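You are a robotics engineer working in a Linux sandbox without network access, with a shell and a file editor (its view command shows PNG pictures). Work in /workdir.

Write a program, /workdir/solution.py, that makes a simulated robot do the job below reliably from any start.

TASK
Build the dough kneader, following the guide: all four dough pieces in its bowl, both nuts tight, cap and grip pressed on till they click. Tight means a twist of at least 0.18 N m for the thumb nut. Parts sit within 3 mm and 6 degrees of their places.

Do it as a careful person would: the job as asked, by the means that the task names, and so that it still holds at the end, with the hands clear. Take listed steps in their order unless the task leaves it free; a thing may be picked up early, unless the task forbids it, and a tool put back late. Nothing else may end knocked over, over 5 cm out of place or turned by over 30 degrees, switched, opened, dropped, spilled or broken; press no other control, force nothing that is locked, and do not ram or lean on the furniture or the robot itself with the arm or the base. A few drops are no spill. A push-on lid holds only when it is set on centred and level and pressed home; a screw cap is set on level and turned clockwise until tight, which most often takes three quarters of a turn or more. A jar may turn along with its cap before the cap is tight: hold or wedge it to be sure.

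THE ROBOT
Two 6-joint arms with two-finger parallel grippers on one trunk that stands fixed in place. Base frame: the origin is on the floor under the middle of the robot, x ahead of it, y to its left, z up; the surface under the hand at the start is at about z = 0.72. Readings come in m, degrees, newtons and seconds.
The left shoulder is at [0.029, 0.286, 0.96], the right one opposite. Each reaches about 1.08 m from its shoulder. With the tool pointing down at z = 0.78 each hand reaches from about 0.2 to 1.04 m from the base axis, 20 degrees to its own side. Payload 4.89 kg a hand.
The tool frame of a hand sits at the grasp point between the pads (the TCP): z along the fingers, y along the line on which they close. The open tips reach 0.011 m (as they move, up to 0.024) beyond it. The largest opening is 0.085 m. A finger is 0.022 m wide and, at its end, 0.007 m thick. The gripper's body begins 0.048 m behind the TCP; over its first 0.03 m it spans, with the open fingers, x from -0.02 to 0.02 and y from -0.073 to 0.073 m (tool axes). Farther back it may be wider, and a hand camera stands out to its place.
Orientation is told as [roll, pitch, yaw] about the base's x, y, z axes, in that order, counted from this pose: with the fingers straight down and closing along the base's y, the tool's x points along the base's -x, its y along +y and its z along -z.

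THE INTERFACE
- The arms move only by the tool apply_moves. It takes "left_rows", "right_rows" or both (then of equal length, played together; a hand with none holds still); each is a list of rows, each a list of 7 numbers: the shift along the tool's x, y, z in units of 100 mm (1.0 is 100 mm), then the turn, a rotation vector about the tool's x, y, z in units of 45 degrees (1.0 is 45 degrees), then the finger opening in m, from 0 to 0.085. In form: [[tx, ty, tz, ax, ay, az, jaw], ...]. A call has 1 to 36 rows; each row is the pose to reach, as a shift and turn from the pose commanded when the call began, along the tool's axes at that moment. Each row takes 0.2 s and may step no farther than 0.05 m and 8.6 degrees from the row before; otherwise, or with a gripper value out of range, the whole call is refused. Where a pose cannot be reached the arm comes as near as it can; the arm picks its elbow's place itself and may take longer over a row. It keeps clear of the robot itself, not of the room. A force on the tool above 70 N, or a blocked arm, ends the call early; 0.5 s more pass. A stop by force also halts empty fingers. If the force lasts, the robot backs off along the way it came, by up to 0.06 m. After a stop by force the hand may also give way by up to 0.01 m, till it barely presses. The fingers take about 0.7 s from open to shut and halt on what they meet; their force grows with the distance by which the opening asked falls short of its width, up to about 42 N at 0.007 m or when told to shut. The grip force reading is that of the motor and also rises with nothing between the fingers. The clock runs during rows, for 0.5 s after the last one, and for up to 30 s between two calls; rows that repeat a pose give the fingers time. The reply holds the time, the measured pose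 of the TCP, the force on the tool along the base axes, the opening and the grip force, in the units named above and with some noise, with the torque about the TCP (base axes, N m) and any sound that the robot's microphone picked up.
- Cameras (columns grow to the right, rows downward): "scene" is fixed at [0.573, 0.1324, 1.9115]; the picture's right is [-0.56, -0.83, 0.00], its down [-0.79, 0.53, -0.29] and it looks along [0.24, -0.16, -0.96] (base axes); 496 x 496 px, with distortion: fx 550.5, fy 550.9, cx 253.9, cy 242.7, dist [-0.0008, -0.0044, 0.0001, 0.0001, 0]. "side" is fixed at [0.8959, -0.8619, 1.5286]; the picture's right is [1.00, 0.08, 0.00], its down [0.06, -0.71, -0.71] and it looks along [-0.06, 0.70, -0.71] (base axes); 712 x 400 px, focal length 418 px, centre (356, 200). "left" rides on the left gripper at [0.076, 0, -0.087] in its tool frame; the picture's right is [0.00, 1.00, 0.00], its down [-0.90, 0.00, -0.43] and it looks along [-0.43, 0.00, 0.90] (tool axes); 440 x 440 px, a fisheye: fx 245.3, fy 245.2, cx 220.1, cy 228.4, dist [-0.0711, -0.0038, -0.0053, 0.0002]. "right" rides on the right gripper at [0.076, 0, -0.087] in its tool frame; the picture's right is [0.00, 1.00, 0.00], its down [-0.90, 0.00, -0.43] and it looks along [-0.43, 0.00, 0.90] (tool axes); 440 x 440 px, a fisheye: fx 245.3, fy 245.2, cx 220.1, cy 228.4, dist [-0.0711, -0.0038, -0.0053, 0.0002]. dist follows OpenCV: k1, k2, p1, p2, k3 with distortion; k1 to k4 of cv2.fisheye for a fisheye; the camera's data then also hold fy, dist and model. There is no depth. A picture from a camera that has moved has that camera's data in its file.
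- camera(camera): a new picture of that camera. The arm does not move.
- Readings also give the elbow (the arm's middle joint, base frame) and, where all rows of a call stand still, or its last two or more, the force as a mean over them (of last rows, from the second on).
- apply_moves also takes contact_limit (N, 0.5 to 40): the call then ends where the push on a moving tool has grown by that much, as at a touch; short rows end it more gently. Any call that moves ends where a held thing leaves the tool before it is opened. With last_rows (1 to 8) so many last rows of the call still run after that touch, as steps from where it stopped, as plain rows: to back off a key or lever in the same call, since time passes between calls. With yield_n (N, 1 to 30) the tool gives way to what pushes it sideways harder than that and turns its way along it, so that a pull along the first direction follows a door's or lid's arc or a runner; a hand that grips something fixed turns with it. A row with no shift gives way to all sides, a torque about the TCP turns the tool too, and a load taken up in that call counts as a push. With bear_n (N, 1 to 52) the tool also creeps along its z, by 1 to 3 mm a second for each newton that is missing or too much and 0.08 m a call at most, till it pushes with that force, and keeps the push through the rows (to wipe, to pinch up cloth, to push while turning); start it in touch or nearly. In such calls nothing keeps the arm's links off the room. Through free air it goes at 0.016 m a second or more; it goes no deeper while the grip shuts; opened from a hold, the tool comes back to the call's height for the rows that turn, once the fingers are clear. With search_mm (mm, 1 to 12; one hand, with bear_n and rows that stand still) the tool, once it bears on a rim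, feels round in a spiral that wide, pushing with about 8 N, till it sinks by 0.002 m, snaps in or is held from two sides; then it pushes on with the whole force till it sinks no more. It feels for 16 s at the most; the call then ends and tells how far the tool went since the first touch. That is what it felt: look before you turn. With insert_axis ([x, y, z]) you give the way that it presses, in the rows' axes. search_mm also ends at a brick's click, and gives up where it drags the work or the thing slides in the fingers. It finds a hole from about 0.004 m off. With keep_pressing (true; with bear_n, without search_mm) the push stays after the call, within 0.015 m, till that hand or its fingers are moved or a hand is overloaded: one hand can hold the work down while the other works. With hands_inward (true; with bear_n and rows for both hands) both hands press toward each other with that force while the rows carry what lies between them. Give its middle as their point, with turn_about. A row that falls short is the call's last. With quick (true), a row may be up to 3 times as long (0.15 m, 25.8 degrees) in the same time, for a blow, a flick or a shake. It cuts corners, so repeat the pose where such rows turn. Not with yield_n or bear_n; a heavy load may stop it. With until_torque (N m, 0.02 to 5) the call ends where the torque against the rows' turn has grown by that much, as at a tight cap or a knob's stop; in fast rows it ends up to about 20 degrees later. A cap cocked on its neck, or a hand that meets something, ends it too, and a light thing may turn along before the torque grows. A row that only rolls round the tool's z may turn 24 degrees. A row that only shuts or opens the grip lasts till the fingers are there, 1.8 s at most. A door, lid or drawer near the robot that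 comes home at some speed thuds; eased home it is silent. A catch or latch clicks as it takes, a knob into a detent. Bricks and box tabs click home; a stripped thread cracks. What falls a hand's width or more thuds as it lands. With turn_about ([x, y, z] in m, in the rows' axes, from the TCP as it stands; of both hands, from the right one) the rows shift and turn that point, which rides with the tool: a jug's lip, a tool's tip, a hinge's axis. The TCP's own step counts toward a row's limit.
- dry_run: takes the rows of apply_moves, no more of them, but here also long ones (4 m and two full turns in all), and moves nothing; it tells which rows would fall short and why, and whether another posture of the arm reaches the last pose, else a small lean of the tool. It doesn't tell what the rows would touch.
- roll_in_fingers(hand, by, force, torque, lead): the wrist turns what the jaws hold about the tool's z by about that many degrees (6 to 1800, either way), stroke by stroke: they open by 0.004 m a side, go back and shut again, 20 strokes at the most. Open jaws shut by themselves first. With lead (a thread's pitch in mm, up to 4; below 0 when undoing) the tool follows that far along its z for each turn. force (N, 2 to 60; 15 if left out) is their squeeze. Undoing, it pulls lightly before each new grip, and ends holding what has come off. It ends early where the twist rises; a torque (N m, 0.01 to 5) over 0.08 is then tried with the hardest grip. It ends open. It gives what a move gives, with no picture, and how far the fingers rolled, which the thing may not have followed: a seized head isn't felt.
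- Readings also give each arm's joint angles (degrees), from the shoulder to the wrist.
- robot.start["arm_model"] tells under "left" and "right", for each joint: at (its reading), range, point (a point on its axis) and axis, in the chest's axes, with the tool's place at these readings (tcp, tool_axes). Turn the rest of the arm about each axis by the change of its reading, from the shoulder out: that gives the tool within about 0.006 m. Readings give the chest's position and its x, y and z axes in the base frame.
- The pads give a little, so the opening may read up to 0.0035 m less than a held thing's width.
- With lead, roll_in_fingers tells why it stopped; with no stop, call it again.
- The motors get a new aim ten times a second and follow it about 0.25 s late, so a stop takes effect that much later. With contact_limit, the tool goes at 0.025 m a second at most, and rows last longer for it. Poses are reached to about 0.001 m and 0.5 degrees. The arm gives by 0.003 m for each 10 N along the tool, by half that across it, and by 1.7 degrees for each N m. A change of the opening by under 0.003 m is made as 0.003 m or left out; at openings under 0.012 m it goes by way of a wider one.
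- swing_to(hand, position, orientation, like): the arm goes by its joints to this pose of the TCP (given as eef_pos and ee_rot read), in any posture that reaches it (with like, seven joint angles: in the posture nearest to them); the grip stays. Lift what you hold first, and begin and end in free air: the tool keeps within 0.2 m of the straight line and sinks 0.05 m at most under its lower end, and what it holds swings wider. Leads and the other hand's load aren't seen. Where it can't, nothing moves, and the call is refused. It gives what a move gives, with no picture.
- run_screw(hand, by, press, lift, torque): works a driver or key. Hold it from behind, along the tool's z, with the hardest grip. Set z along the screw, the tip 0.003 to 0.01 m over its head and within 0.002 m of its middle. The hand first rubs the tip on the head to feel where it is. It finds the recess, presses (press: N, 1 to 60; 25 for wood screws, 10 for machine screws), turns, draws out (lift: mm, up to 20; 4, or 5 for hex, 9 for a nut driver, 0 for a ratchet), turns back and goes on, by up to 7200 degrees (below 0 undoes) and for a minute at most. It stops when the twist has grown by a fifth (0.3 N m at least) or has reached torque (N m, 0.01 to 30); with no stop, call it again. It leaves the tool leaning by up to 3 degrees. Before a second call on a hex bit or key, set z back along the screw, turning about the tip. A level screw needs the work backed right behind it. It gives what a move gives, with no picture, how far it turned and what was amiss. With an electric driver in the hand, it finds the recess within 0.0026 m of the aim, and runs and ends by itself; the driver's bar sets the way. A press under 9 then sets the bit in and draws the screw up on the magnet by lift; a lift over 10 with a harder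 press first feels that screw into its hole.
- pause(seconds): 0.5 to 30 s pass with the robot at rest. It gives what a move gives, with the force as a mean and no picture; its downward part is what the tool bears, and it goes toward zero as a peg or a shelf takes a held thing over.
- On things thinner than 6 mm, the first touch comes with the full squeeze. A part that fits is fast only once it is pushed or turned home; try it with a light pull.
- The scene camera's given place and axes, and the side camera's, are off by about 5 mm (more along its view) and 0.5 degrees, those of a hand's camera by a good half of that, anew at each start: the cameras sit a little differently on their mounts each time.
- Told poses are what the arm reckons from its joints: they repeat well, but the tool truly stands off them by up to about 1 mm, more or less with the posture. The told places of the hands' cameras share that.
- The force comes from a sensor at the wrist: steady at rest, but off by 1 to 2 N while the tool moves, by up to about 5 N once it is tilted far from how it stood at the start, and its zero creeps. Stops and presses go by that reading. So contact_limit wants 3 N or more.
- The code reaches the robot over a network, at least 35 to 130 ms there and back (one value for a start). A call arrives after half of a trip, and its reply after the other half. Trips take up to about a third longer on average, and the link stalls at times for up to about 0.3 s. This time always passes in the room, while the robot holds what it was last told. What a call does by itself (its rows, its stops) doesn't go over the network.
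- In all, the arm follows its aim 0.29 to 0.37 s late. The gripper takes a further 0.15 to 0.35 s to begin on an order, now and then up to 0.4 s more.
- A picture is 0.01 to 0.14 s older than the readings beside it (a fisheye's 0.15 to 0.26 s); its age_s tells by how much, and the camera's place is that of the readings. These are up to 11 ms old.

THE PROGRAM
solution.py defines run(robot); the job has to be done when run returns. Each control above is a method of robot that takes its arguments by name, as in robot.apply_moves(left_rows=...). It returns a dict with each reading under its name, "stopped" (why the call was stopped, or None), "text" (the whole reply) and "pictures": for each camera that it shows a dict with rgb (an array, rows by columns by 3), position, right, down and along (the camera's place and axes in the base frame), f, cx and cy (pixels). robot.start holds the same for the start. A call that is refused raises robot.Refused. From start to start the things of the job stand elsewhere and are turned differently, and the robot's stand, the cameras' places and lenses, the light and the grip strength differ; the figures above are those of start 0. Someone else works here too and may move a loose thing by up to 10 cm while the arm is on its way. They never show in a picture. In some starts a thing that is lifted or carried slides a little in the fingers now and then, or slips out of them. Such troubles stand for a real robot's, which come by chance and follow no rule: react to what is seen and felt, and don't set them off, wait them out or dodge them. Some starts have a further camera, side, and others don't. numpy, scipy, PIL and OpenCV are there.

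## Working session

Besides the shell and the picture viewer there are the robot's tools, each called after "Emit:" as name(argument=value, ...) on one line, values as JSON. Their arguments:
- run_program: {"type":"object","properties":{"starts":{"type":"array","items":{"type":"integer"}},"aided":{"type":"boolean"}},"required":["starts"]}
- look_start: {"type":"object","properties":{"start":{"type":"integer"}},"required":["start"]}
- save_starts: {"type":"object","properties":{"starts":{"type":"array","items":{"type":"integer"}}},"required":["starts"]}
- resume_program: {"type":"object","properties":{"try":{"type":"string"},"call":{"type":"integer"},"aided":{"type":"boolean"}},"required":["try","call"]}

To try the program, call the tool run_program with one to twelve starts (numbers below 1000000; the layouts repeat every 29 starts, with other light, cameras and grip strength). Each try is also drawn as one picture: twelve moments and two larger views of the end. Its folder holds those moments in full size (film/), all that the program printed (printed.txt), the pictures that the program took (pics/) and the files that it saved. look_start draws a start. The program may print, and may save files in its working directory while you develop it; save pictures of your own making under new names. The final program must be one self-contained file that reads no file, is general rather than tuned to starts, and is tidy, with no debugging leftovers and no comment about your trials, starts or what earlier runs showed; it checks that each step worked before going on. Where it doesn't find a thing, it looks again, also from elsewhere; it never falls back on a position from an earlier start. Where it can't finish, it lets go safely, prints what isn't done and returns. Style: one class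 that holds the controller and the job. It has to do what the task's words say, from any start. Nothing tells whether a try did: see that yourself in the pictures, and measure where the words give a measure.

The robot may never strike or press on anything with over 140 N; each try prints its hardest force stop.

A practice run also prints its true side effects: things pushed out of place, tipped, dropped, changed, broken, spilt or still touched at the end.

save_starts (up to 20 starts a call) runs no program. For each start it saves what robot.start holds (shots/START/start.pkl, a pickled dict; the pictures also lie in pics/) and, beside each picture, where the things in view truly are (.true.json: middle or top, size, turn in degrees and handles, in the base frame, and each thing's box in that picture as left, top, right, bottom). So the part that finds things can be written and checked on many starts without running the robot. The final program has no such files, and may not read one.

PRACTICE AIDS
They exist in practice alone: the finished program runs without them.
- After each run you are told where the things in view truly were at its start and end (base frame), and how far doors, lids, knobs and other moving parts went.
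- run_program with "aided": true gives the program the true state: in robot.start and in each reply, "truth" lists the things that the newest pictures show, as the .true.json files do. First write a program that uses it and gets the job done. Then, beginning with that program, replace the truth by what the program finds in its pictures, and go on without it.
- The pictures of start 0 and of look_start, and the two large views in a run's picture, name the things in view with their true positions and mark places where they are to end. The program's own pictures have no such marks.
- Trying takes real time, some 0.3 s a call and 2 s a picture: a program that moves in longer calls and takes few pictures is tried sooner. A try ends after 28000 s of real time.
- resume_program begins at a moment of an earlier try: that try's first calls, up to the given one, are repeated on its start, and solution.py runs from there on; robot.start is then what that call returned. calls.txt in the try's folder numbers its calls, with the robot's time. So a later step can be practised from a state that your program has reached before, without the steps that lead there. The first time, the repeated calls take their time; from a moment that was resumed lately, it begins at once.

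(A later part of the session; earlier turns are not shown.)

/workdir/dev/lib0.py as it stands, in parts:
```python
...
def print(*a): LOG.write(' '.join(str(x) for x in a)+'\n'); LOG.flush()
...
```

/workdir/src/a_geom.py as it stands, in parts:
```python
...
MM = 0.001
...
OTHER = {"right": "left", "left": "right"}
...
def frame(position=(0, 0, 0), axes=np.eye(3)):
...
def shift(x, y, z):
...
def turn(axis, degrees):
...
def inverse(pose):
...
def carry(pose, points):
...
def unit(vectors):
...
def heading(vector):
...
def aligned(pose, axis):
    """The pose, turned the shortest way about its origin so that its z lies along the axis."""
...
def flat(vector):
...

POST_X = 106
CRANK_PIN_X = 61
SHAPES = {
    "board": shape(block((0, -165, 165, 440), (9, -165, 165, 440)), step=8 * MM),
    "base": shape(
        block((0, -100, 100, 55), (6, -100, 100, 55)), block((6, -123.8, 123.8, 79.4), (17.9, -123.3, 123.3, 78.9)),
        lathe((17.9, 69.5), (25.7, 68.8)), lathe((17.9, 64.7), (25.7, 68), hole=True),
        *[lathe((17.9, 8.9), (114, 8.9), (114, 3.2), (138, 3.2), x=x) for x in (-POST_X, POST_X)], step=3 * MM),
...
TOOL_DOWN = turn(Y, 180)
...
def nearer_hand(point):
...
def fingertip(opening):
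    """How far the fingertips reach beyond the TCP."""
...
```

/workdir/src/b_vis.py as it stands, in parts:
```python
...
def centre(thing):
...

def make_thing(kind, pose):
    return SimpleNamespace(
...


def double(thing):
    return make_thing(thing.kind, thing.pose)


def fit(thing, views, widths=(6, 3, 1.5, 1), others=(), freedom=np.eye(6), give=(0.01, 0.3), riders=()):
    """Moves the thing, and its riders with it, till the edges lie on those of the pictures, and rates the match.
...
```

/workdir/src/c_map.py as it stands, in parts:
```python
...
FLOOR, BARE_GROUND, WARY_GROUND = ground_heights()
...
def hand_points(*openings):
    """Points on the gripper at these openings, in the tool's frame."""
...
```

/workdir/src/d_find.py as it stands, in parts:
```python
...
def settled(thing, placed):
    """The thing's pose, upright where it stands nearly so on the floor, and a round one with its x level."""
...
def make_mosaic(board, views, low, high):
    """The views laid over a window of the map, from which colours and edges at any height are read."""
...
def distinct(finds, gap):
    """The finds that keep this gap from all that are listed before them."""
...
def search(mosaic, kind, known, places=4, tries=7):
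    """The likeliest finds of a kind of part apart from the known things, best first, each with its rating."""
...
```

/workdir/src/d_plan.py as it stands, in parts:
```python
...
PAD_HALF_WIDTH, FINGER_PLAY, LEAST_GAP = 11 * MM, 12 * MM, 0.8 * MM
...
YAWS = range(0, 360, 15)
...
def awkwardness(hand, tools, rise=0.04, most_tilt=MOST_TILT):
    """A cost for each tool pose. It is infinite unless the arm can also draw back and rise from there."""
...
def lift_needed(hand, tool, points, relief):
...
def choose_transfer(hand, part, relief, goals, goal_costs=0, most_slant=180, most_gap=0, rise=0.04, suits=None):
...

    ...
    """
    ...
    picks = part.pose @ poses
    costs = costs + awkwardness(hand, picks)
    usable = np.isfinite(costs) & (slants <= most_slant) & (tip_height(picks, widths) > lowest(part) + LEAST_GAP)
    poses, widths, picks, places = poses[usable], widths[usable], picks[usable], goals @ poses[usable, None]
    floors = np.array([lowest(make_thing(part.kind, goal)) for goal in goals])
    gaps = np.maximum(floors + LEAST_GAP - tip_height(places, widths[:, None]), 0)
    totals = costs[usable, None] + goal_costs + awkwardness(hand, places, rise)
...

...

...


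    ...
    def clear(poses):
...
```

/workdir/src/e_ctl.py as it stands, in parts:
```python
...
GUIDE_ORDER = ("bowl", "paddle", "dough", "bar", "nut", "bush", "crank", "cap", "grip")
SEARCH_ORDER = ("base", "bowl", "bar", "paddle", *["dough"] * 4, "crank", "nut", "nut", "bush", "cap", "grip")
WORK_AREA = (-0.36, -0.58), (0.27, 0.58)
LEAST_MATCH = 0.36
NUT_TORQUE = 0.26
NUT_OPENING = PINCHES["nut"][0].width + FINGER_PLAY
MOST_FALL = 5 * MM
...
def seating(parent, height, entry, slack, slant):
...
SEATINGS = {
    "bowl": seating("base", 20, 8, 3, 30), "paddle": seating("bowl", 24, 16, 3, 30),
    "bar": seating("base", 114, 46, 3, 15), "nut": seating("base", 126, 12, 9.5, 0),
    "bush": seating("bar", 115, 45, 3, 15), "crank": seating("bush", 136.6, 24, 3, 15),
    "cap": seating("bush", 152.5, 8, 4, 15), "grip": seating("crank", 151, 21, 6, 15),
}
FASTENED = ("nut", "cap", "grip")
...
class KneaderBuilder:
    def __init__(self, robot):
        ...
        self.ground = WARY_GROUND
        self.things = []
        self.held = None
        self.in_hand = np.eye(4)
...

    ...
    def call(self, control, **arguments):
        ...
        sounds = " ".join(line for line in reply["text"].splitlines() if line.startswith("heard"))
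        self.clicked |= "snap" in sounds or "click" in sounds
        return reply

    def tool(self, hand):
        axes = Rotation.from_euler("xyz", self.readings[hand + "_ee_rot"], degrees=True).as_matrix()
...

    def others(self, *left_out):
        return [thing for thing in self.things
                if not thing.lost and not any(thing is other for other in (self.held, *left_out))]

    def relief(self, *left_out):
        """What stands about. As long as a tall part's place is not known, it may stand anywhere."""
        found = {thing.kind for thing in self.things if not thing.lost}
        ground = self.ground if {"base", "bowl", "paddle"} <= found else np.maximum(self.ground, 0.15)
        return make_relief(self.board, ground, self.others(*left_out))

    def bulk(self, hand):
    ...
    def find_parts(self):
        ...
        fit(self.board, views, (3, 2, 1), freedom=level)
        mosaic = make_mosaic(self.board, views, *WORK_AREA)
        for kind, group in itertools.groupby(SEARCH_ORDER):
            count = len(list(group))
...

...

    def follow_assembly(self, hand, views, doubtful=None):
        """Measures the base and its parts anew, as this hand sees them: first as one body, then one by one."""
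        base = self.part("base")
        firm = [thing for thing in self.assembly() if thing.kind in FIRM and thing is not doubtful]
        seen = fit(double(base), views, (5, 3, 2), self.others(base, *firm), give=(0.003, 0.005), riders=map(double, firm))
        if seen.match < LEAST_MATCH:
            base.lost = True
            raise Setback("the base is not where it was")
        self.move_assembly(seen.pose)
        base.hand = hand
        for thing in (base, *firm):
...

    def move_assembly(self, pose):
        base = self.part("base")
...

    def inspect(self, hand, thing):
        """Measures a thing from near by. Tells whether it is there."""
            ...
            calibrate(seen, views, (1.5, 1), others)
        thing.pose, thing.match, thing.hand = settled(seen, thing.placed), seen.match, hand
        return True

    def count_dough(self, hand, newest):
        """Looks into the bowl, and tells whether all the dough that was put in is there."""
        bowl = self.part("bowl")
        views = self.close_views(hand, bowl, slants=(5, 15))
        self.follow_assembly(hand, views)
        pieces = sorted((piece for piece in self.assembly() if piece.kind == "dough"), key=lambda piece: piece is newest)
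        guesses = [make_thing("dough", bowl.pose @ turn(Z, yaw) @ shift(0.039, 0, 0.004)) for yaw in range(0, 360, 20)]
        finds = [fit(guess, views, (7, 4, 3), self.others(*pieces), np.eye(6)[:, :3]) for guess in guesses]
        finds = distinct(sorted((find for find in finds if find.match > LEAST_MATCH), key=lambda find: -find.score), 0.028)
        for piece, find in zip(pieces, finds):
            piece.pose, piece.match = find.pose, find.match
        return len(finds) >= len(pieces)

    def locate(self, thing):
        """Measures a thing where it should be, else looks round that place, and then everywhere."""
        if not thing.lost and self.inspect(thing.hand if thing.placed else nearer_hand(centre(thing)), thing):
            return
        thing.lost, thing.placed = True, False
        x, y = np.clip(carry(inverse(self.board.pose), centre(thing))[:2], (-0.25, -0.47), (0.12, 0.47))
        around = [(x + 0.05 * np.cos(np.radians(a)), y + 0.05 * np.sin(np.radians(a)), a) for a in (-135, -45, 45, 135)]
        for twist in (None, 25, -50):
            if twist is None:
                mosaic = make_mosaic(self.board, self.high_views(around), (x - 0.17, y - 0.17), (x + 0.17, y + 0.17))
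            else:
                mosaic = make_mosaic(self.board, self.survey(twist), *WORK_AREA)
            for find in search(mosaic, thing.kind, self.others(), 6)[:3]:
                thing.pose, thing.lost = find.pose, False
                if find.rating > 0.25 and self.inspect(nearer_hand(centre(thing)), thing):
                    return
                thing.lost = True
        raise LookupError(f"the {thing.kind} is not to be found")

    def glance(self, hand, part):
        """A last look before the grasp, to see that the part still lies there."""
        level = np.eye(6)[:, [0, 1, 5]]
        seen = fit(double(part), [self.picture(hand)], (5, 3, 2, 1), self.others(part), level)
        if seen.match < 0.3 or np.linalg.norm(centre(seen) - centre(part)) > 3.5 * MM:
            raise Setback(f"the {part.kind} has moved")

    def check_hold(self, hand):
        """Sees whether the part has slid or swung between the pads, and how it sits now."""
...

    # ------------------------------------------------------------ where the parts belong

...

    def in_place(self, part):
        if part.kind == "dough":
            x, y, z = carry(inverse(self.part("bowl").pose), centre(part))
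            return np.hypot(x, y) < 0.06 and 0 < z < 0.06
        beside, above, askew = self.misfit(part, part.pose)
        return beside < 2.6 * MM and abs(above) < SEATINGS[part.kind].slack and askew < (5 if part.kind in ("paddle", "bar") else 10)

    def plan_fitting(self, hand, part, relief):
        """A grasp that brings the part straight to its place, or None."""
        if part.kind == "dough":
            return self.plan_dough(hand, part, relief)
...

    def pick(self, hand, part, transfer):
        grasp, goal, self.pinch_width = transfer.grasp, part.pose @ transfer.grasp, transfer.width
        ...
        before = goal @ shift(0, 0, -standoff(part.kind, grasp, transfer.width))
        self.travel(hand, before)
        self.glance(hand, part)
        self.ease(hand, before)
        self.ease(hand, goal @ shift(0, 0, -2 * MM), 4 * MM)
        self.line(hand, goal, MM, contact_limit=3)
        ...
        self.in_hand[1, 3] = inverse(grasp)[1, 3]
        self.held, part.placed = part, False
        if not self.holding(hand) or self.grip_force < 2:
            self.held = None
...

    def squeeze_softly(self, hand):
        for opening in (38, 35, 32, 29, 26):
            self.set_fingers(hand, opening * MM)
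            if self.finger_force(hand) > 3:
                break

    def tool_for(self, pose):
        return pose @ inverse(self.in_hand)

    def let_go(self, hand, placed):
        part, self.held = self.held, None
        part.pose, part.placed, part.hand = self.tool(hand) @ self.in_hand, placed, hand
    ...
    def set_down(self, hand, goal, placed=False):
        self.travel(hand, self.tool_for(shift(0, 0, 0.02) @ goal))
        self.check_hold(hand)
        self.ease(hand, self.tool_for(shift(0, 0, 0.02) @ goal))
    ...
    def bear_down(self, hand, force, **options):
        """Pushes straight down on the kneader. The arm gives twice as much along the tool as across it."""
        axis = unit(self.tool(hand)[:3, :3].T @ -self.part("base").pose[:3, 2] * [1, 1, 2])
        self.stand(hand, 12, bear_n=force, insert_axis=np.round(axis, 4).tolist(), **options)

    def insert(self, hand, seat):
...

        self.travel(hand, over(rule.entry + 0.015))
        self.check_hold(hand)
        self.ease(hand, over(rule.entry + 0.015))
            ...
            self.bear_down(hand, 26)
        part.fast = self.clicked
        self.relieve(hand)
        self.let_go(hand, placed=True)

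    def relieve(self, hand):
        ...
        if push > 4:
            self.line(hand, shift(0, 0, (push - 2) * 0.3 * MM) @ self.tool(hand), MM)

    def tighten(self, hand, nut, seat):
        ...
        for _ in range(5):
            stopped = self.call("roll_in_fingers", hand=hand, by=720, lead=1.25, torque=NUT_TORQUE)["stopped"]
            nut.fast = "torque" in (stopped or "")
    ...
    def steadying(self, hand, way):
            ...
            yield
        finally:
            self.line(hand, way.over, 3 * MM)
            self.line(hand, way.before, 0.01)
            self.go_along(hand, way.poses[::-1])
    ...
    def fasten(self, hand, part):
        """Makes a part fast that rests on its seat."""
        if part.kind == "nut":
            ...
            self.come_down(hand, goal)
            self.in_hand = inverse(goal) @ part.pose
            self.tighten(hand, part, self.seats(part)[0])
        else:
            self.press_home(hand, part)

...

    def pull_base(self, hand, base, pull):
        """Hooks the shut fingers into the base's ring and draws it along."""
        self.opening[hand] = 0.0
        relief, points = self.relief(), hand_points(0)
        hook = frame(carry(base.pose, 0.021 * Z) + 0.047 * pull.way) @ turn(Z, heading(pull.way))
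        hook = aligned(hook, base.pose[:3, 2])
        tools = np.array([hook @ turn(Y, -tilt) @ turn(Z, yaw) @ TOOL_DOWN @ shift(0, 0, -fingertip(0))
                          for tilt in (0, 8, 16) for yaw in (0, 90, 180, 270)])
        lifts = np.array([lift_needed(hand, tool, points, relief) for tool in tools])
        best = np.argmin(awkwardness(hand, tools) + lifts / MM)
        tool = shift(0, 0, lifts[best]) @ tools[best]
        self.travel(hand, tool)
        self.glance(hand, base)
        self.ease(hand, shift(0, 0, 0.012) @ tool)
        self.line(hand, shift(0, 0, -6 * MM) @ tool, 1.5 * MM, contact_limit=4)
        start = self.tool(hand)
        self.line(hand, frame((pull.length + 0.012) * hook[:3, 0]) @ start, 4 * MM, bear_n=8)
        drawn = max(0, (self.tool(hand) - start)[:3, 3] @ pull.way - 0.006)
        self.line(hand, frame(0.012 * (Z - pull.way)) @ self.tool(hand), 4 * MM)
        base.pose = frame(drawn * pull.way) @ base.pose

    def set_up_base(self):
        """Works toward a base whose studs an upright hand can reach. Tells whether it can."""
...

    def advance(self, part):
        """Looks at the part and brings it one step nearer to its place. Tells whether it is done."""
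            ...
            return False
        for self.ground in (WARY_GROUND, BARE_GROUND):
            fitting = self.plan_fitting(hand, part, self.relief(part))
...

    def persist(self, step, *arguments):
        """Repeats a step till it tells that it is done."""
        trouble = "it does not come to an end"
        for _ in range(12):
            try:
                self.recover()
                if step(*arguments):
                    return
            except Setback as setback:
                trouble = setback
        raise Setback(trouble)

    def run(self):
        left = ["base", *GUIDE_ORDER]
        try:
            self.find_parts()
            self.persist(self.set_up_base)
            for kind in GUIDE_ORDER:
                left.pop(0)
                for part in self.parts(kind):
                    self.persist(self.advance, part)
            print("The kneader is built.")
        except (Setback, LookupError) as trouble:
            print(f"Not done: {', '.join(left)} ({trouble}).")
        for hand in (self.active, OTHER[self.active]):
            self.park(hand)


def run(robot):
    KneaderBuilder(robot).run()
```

```bash
cd /workdir; grep -h "found" runs/014*/log.txt runs/013*/log.txt | awk '{k=$2; a[k]=a[k]" "$3} END{for(k in a)print k,a[k]}' | cut -c1-220; cp -r src /tmp/src_bak1; python - <<'E'
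p='src/e_ctl.py'; s=open(p).read()
def rep(a,b,n=1):
    global s
    assert s.count(a)==n,(a,s.count(a)); s=s.replace(a,b)
def block(start,end,new):
    global s
    i=s.index(start); j=s.index(end,i); s=s[:i]+new+s[j:]

rep('''        self.things = []
''','''        self.things = [make_thing(kind, np.eye(4), lost=True) for kind in SEARCH_ORDER]
''')
rep('''        self.clicked |= "snap" in sounds or "click" in sounds
''','''        self.clicked |= "snap" in sounds or "click" in sounds
        if "pop" in sounds:
            self.part("cap").fast = self.part("cap").done = False
''')
block("    def others(self","    def relief(",'''    def others(self, *left_out):
        """The things whose places are known."""
        left_out = (self.held, *left_out, *(self.assembly() if self.part("base").lost else ()))
        return [thing for thing in self.things if not thing.lost and not any(thing is other for other in left_out)]

    def assembly(self):
        """The parts that have been put on the base."""
        return [thing for thing in self.things if thing.placed]

''')
block("        mosaic = make_mosaic(self.board, views, *WORK_AREA)\n        for kind, group","    def follow_assembly",'''        self.take_stock(views)
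        return True

    def take_stock(self, views):
        """Searches the pictures for all parts that lie loose."""
        mosaic = make_mosaic(self.board, views, *WORK_AREA)
        for thing in self.things:
            thing.lost |= not (thing.placed or thing.done)
        for kind in dict.fromkeys(SEARCH_ORDER):
            missing = [thing for thing in self.parts(kind) if thing.lost]
            finds = search(mosaic, kind, self.others(), len(missing) + 3) if missing else []
            for thing, find in zip(missing, finds):
                self.note_pose(thing, find.pose)
                thing.match, thing.lost = find.match, find.match < 0.25

    def note_pose(self, thing, pose):
        """The base takes its parts along. It looks the same when turned half round."""
        if thing.kind == "base":
            pose = pose @ turn(Z, 180 * (pose[:3, 0] @ thing.pose[:3, 0] < 0))
            for part in self.assembly():
                part.pose = pose @ inverse(thing.pose) @ part.pose
        thing.pose = pose

''')
rep("        self.move_assembly(seen.pose)\n","        self.note_pose(base, seen.pose)\n")
block("    def move_assembly","    def inspect","")
rep('''        thing.pose, thing.match, thing.hand = settled(seen, thing.placed), seen.match, hand
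''','''        self.note_pose(thing, settled(seen, thing.placed))
        thing.match, thing.hand = seen.match, hand
''')
block("    def count_dough","    def check_hold",'''    def count_dough(self, hand, newest):
        """Looks into the bowl, and tells whether this piece is there besides those put in before."""
        bowl = self.part("bowl")
        views = self.close_views(hand, bowl, slants=(5, 15))
        self.follow_assembly(hand, views)
        pieces = [piece for piece in self.parts("dough") if piece.done] + [newest]
        for heights in ((0.004,), (0.004, 0.015, 0.027)):
            guesses = [make_thing("dough", bowl.pose @ turn(Z, yaw) @ shift(0.039, 0, height))
                       for yaw in range(0, 360, 20) for height in heights]
            finds = [fit(guess, views, (7, 4, 3), self.others(*pieces), np.eye(6)[:, :3]) for guess in guesses]
            finds = distinct(sorted((find for find in finds if find.match > LEAST_MATCH), key=lambda find: -find.score), 0.028)
            if len(finds) >= len(pieces):
                for piece, find in zip(pieces, finds):
                    piece.pose, piece.match, piece.placed, piece.lost = find.pose, find.match, True, False
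                return True
        return False

    def locate(self, thing):
        """Measures a thing where it should be, else looks round that place, and then everywhere."""
        if not thing.lost and self.inspect(thing.hand if thing.placed else nearer_hand(centre(thing)), thing):
            return
        thing.lost, thing.placed, thing.fast = True, False, False
        x, y = np.clip(carry(inverse(self.board.pose), centre(thing))[:2], (-0.25, -0.47), (0.12, 0.47))
        around = [(x + 0.05 * np.cos(np.radians(a)), y + 0.05 * np.sin(np.radians(a)), a) for a in (-135, -45, 45, 135)]
        for twist in (None, 25, -50):
            if twist is None:
                mosaic = make_mosaic(self.board, self.high_views(around), (x - 0.17, y - 0.17), (x + 0.17, y + 0.17))
            else:
                mosaic = make_mosaic(self.board, self.survey(twist), *WORK_AREA)
            for find in search(mosaic, thing.kind, self.others(), 6)[:3]:
                if find.rating > 0.25 or thing.kind == "base":
                    self.note_pose(thing, find.pose)
                    thing.lost = False
                    if self.inspect(nearer_hand(centre(thing)), thing):
                        return
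                    thing.lost = True
            if self.find_on_seat(thing):
                return
        raise LookupError(f"the {thing.kind} is not to be found")

    def find_on_seat(self, thing):
        """Tells whether a part whose turn has come has dropped into its place."""
        base = self.part("base")
        if base.lost or thing is not self.next_part():
            return False
        hand = nearer_hand(centre(base))
        if thing.kind == "dough":
            return self.count_dough(hand, thing)
        for seat in self.seats(thing)[::len(YAWS)]:
            thing.pose, thing.lost, thing.placed = seat @ shift(0, 0, SEATINGS[thing.kind].slack / 2), False, True
            if self.inspect(hand, thing):
                return True
            thing.lost, thing.placed = True, False
        return False

    def glance(self, view, thing, riders=(), covers=()):
        """Tells whether a single picture shows the thing, with its riders, still in its place."""
        seen = fit(double(thing), [view], (4, 2), (*covers, *self.others(thing, *riders)), np.eye(6)[:, [0, 1, 5]],
                   riders=map(double, riders))
        return seen.match > 0.29 and np.linalg.norm(centre(seen) - centre(thing)) < 4.5 * MM

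''')
block("    def check_hold","    # ------------------------------------------------------------ where the parts",'''    def check_hold(self, hand, at_base=False):
        """Sees whether the part has slid or swung between the pads, and whether the base has stayed where it was."""
        views, tool = [self.picture(hand)], self.tool(hand)
        if self.held.kind != "dough":
            sliding = np.kron(np.eye(2), tool[:3, :3])[:, [0, 2, 4]]
            down = unit(tool[:3, [0, 2]] @ -tool[2, [0, 2]])
            guesses = [make_thing(self.held.kind, frame(slide * MM * down) @ tool @ self.in_hand) for slide in (0, 0, 3, 6, 10)]
            still = fit(guesses[0], views, (2, 1), freedom=sliding, give=(0.0002, 0.003))
            slid = max((fit(guess, views, (5, 3, 2, 1), freedom=sliding, give=(0.002, 0.1)) for guess in guesses[1:]),
                       key=lambda guess: guess.match)
            if slid.match > max(still.match + 0.06, LEAST_MATCH):
                self.in_hand = inverse(tool) @ slid.pose
        base, firm = self.part("base"), [thing for thing in self.assembly() if thing.kind in FIRM]
        if at_base and not self.glance(views[0], base, firm, [make_thing(self.held.kind, tool @ self.in_hand)]):
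            if not self.held.alarmed:
                self.held.alarmed, base.hand = True, None
                raise Setback("the base seems to have moved")

''')
block("    def in_place","    def plan_fitting",'''    def in_place(self, part):
        """Whether the part is seen on its seat. One that was felt or heard to take is allowed more for the seeing."""
        if part.kind == "dough":
            x, y, z = carry(inverse(self.part("bowl").pose), centre(part))
            return part.placed and np.hypot(x, y) < 0.065 and 0 < z < 0.07
        beside, above, askew = np.array(self.misfit(part, part.pose)) / (2 if part.fast else 1)
        rule = SEATINGS[part.kind]
        return beside < 2.6 * MM and abs(above) < rule.slack and askew < (5 if part.kind in ("paddle", "bar") else 10)

''')
rep('''        self.travel(hand, before)
        self.glance(hand, part)
        self.ease(hand, before)
''','''        part.tried.append(goal)
        self.approach(hand, part, before)
''')
rep('''    def pick(self, hand, part, transfer):''','''    def approach(self, hand, thing, goal):
        """Goes to a pose close to a thing, with a last look to see that it still lies there."""
        self.travel(hand, goal)
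        if not self.glance(self.picture(hand), thing):
            raise Setback(f"the {thing.kind} has moved")
        self.ease(hand, goal)

    def pick(self, hand, part, transfer):''')
rep("        self.held, part.placed = part, False\n        if not self.holding(hand) or self.grip_force < 2:","        self.held, part.placed, part.fast = part, False, False\n        if not self.holding(hand) or self.grip_force < 0.9:")
block("    def squeeze_softly","    def tool_for",'''    def squeeze_softly(self, hand):
        """Closes the fingers just into the dough, each time in one go: in small steps they would overshoot."""
        wide = self.opening[hand]
        for opening in (36, 34, 32, 30, 28):
            if self.opening[hand] != wide:
                self.set_fingers(hand, wide)
            self.set_fingers(hand, opening * MM)
            if self.finger_force(hand) > 1.2:
                break

''')
rep('''        self.travel(hand, self.tool_for(shift(0, 0, 0.02) @ goal))
        self.check_hold(hand)''','''        self.travel(hand, self.tool_for(shift(0, 0, 0.02) @ goal))
        self.check_hold(hand, at_base=placed)''')
rep('''        self.travel(hand, over(rule.entry + 0.015))
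        self.check_hold(hand)''','''        self.travel(hand, over(rule.entry + 0.015))
        self.check_hold(hand, at_base=True)''')
rep('''        """Pushes straight down on the kneader. The arm gives twice as much along the tool as across it."""
        axis = unit(self.tool(hand)[:3, :3].T @ -self.part("base").pose[:3, 2] * [1, 1, 2])
''','''        axis = self.tool(hand)[:3, :3].T @ -self.part("base").pose[:3, 2]
''')
rep("(push - 2) * 0.3 * MM) @ self.tool(hand), MM)","(push - 2) * 0.55 * MM) @ self.tool(hand), 2 * MM)")
rep('''        finally:
            self.line(hand, way.over, 3 * MM)''','''        finally:
            self.relieve(hand)
            self.line(hand, way.over, 3 * MM)''')
rep('''            part.fast = self.clicked
            self.line(hand, goal @ shift(0, 0, -0.015), 4 * MM)''','''            part.fast = self.clicked
            self.relieve(hand)
            self.line(hand, goal @ shift(0, 0, -0.015), 4 * MM)''')
rep('''            self.in_hand = inverse(goal) @ part.pose
''','''            self.in_hand = inverse(goal) @ part.pose
            if part.fast:
                self.call("roll_in_fingers", hand=hand, by=-720, lead=-THREAD_PITCH)
''')
rep("lead=1.25","lead=THREAD_PITCH"); rep("NUT_TORQUE = 0.26\n","NUT_TORQUE, THREAD_PITCH = 0.26, 1.25\n")
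rep('''        """Makes a part fast that rests on its seat."""''','''        """Makes a part fast that rests on its seat. A nut that has jammed on its way down is backed off first."""''')

block("    def pull_base","    def set_up_base",'''    def pull_base(self, hand, base, pull):
        """Pinches the wall of the base's ring and draws the base along."""
        wall = self.opening[hand] = 22 * MM
        relief, points = self.relief(), hand_points(wall)
        middle = aligned(frame(carry(base.pose, 0.022 * Z)) @ turn(Z, heading(pull.way)), base.pose[:3, 2])
        asides = np.repeat(np.arange(-50, 51, 10), 2)
        tools = np.array([middle @ turn(Z, aside) @ shift(RING_RADIUS * MM, 0, fingertip(wall)) @ turn(Z, yaw) @ TOOL_DOWN
                          for aside, yaw in zip(asides, itertools.cycle((90, -90)))])
        lifts = np.array([lift_needed(hand, tool, points, relief) for tool in tools])
        tool = tools[np.argmin(awkwardness(hand, tools) + lifts / MM + (asides / 30) ** 2)]
        self.approach(hand, base, shift(0, 0, 0.02) @ tool)
        self.line(hand, shift(0, 0, -8 * MM) @ tool, 1.5 * MM, contact_limit=4)
        self.line(hand, shift(0, 0, 3 * MM) @ self.tool(hand), MM)
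        self.set_fingers(hand, 0)
        start = self.tool(hand)
        if 1.5 * MM < self.width(hand) < 8 * MM:
            self.line(hand, frame((pull.length + 0.003) * middle[:3, 0]) @ start, 4 * MM, contact_limit=35)
        base.pose = frame(flat((self.tool(hand) - start)[:3, 3])) @ base.pose
        self.set_fingers(hand, wall)
        self.line(hand, shift(0, 0, 0.02) @ self.tool(hand), 4 * MM)

''')
rep('''        base = self.part("base")
        self.locate(base)
        if self.nuts_within_reach(base.hand, base.pose, 0.012):
            return True
''','''        base = self.part("base")
        self.locate(base)
        base.done = bool(self.assembly()) or self.nuts_within_reach(base.hand, base.pose, 0.012)
        if base.done:
            return True
        self.find_lost()
''')
block("    def advance","        for self.ground in",'''    def find_lost(self):
        for thing in self.things:
            if thing.lost:
                self.locate(thing)

    def next_part(self):
        return next((part for kind in GUIDE_ORDER for part in self.parts(kind) if not part.done), None)

    def advance(self, part):
        """Looks at the part and brings it one step nearer to its place. Tells whether it is done."""
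        base, self.ground = self.part("base"), WARY_GROUND
        if (base.lost or not base.done) and not self.set_up_base():
            return False
        self.locate(part)
        hand = part.hand
        if self.in_place(part):
            part.placed = True
            part.done = part.kind not in FASTENED or part.fast
            if part.kind == "nut" and self.misfit(part, part.pose)[1] > 2.5 * MM:
                part.done = False
            if not part.done:
                self.fasten(hand, part)
                return False
            return True
        self.find_lost()
''')
block("    def persist","def run(robot)",'''    def persist(self, step, *arguments):
        """Repeats a step till it tells that it is done. Where setbacks pile up, all loose parts are sought anew."""
        troubles, stale = ["it does not come to an end"], False
        for _ in range(14):
            try:
                self.recover()
                if stale and self.board:
                    stale = False
                    self.take_stock(self.survey())
                if step(*arguments):
                    return
            except Setback as setback:
                troubles.append(setback)
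                stale = len(troubles) % 3 == 0
        raise Setback(troubles[-1])

    def withdraw(self):
        """Puts down what the hand still holds, and takes both hands clear."""
        with contextlib.suppress(Setback):
            self.recover()
        if self.held:
            hand, self.held = self.active, None
            self.line(hand, shift(0, 0, -0.3) @ self.tool(hand), 5 * MM, contact_limit=4)
            self.set_fingers(hand, self.pinch_width + FINGER_PLAY)
        for hand in (self.active, OTHER[self.active]):
            with contextlib.suppress(Setback):
                self.park(hand)

    def run(self):
        try:
            self.persist(self.find_parts)
            self.persist(self.set_up_base)
            while part := self.next_part():
                self.persist(self.advance, part)
            print("The kneader is built.")
        except (Setback, LookupError) as trouble:
            left = [part.kind for kind in ("base", *GUIDE_ORDER) for part in self.parts(kind) if not part.done]
            print(f"Not done: {', '.join(left)} ({trouble}).")
        finally:
            self.withdraw()


''')
rep('"grip": seating("crank", 151, 21, 6, 15)','"grip": seating("crank", 151, 21, 7, 15)')
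open(p,'w').write(s)

p='src/b_vis.py'; s=open(p).read()
block("def make_thing","def double",'''def make_thing(kind, pose, lost=False):
    """A thing: where it is and which hand saw it, how well it matched, and how far the job has got with it."""
    return SimpleNamespace(kind=kind, shape=SHAPES[kind], pose=pose, hand=None, lost=lost, score=0.0, match=0.0,
                           tried=[], alarmed=False, placed=False, fast=False, done=False)


''')
open(p,'w').write(s)
p='src/d_plan.py'; s=open(p).read()
rep('''    costs = costs + awkwardness(hand, picks)
''','''    costs = costs + awkwardness(hand, picks)
    for earlier in part.tried:
        change = inverse(earlier) @ picks
        costs += 3 * ((np.linalg.norm(change[:, :3, 3], axis=1) < 0.02) & (abs(change[:, 1, 1]) > 0.94) & (change[:, 2, 2] > 0.97))
''')
open(p,'w').write(s)
p='src/a_geom.py'; s=open(p).read()
rep("POST_X = 106\nCRANK_PIN_X = 61\n","POST_X, RING_RADIUS, CRANK_PIN_X = 106, 67.5, 61\n")
open(p,'w').write(s)
E
grep -n "for self.ground" -A 22 src/e_ctl.py | head -30
```

```text
cap  0.72 0.72 0.67 0.68 0.67 0.61 0.72 0.71 0.69 0.62
nut  0.71 0.42 0.72 0.67 0.69 0.41 0.68 0.64 0.44 0.33 0.65 0.47 0.71 0.43 0.72 0.67 0.70 0.65 0.64 0.47
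base  0.55 0.55 0.51 0.52 0.53 0.51 0.56 0.55 0.53 0.51
dough  0.76 0.69 0.69 0.63 0.76 0.71 0.81 0.77 0.80 0.70 0.77 0.75 0.79 0.75 0.69 0.65 0.66 0.70 0.60 0.55 0.77 0.76 0.74 0.70 0.76 0.69 0.69 0.63 0.76 0.72 0.81 0.77 0.79 0.75 0.69 0.64 0.76 0.76 0.75 0.69
bush  0.72 0.53 0.67 0.72 0.41 0.51 0.73 0.52 0.72 0.51
crank  0.67 0.63 0.56 0.64 0.56 0.64 0.67 0.62 0.65 0.69
paddle  0.58 0.56 0.58 0.60 0.48 0.54 0.59 0.57 0.60 0.54
bowl  0.57 0.63 0.62 0.56 0.58 0.56 0.57 0.64 0.56 0.56
grip  0.49 0.49 0.52 0.58 0.51 0.56 0.48 0.58 0.57 0.55
bar  0.74 0.73 0.73 0.71 0.70 0.68 0.73 0.72 0.72 0.68
755:        for self.ground in (WARY_GROUND, BARE_GROUND):
756-            fitting = self.plan_fitting(hand, part, self.relief(part))
757-            if fitting and base.hand != hand:
758-                self.follow_assembly(hand, self.close_views(hand, base))
759-                fitting = self.plan_fitting(hand, part, self.relief(part))
760-            transfer = fitting or self.plan_staging(hand, part, self.relief(part))
761-            if transfer:
762-                break
763-        else:
764-            raise Setback(f"there is no way to take hold of the {part.kind}")
765-        self.pick(hand, part, transfer)
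766-        if fitting and part.kind != "dough":
767-            self.insert(hand, transfer.goal)
768-        else:
769-            self.set_down(hand, transfer.goal, placed=bool(fitting))
770-        return False
771-
772-    def persist(self, step, *arguments):
773-        """Repeats a step till it tells that it is done. Where setbacks pile up, all loose parts are sought anew."""
774-        troubles, stale = ["it does not come to an end"], False
775-        for _ in range(14):
776-            try:
777-                self.recover()
```

```bash
cd /workdir && ls && wc -l src/*.py dev/*.py && cat tools/build.sh && tools/build.sh && python -m py_compile solution.py && echo ok
```

```text
dev
pics
runs
shots
solution.py
src
start0
tools
v
   290 src/a_geom.py
   226 src/b_vis.py
    94 src/c_map.py
   166 src/d_find.py
   235 src/d_plan.py
   815 src/e_ctl.py
    87 dev/dims.py
     6 dev/dimv.py
    41 dev/e1.py
    42 dev/e2.py
    45 dev/e3.py
    53 dev/e4.py
    28 dev/e5.py
     6 dev/e6.py
    14 dev/g1.py
    12 dev/g2.py
   108 dev/lib0.py
    66 dev/vis0.py
   146 dev/z_dev.py
    27 dev/z_survey.py
  2507 total
#!/bin/bash
cd /workdir
if [ "$1" = final ]; then cat src/*.py > solution.py; else cat src/*.py dev/z_dev.py > solution.py; fi
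python -m py_compile solution.py && rm -rf __pycache__ && wc -l solution.py
1972 solution.py
ok
```

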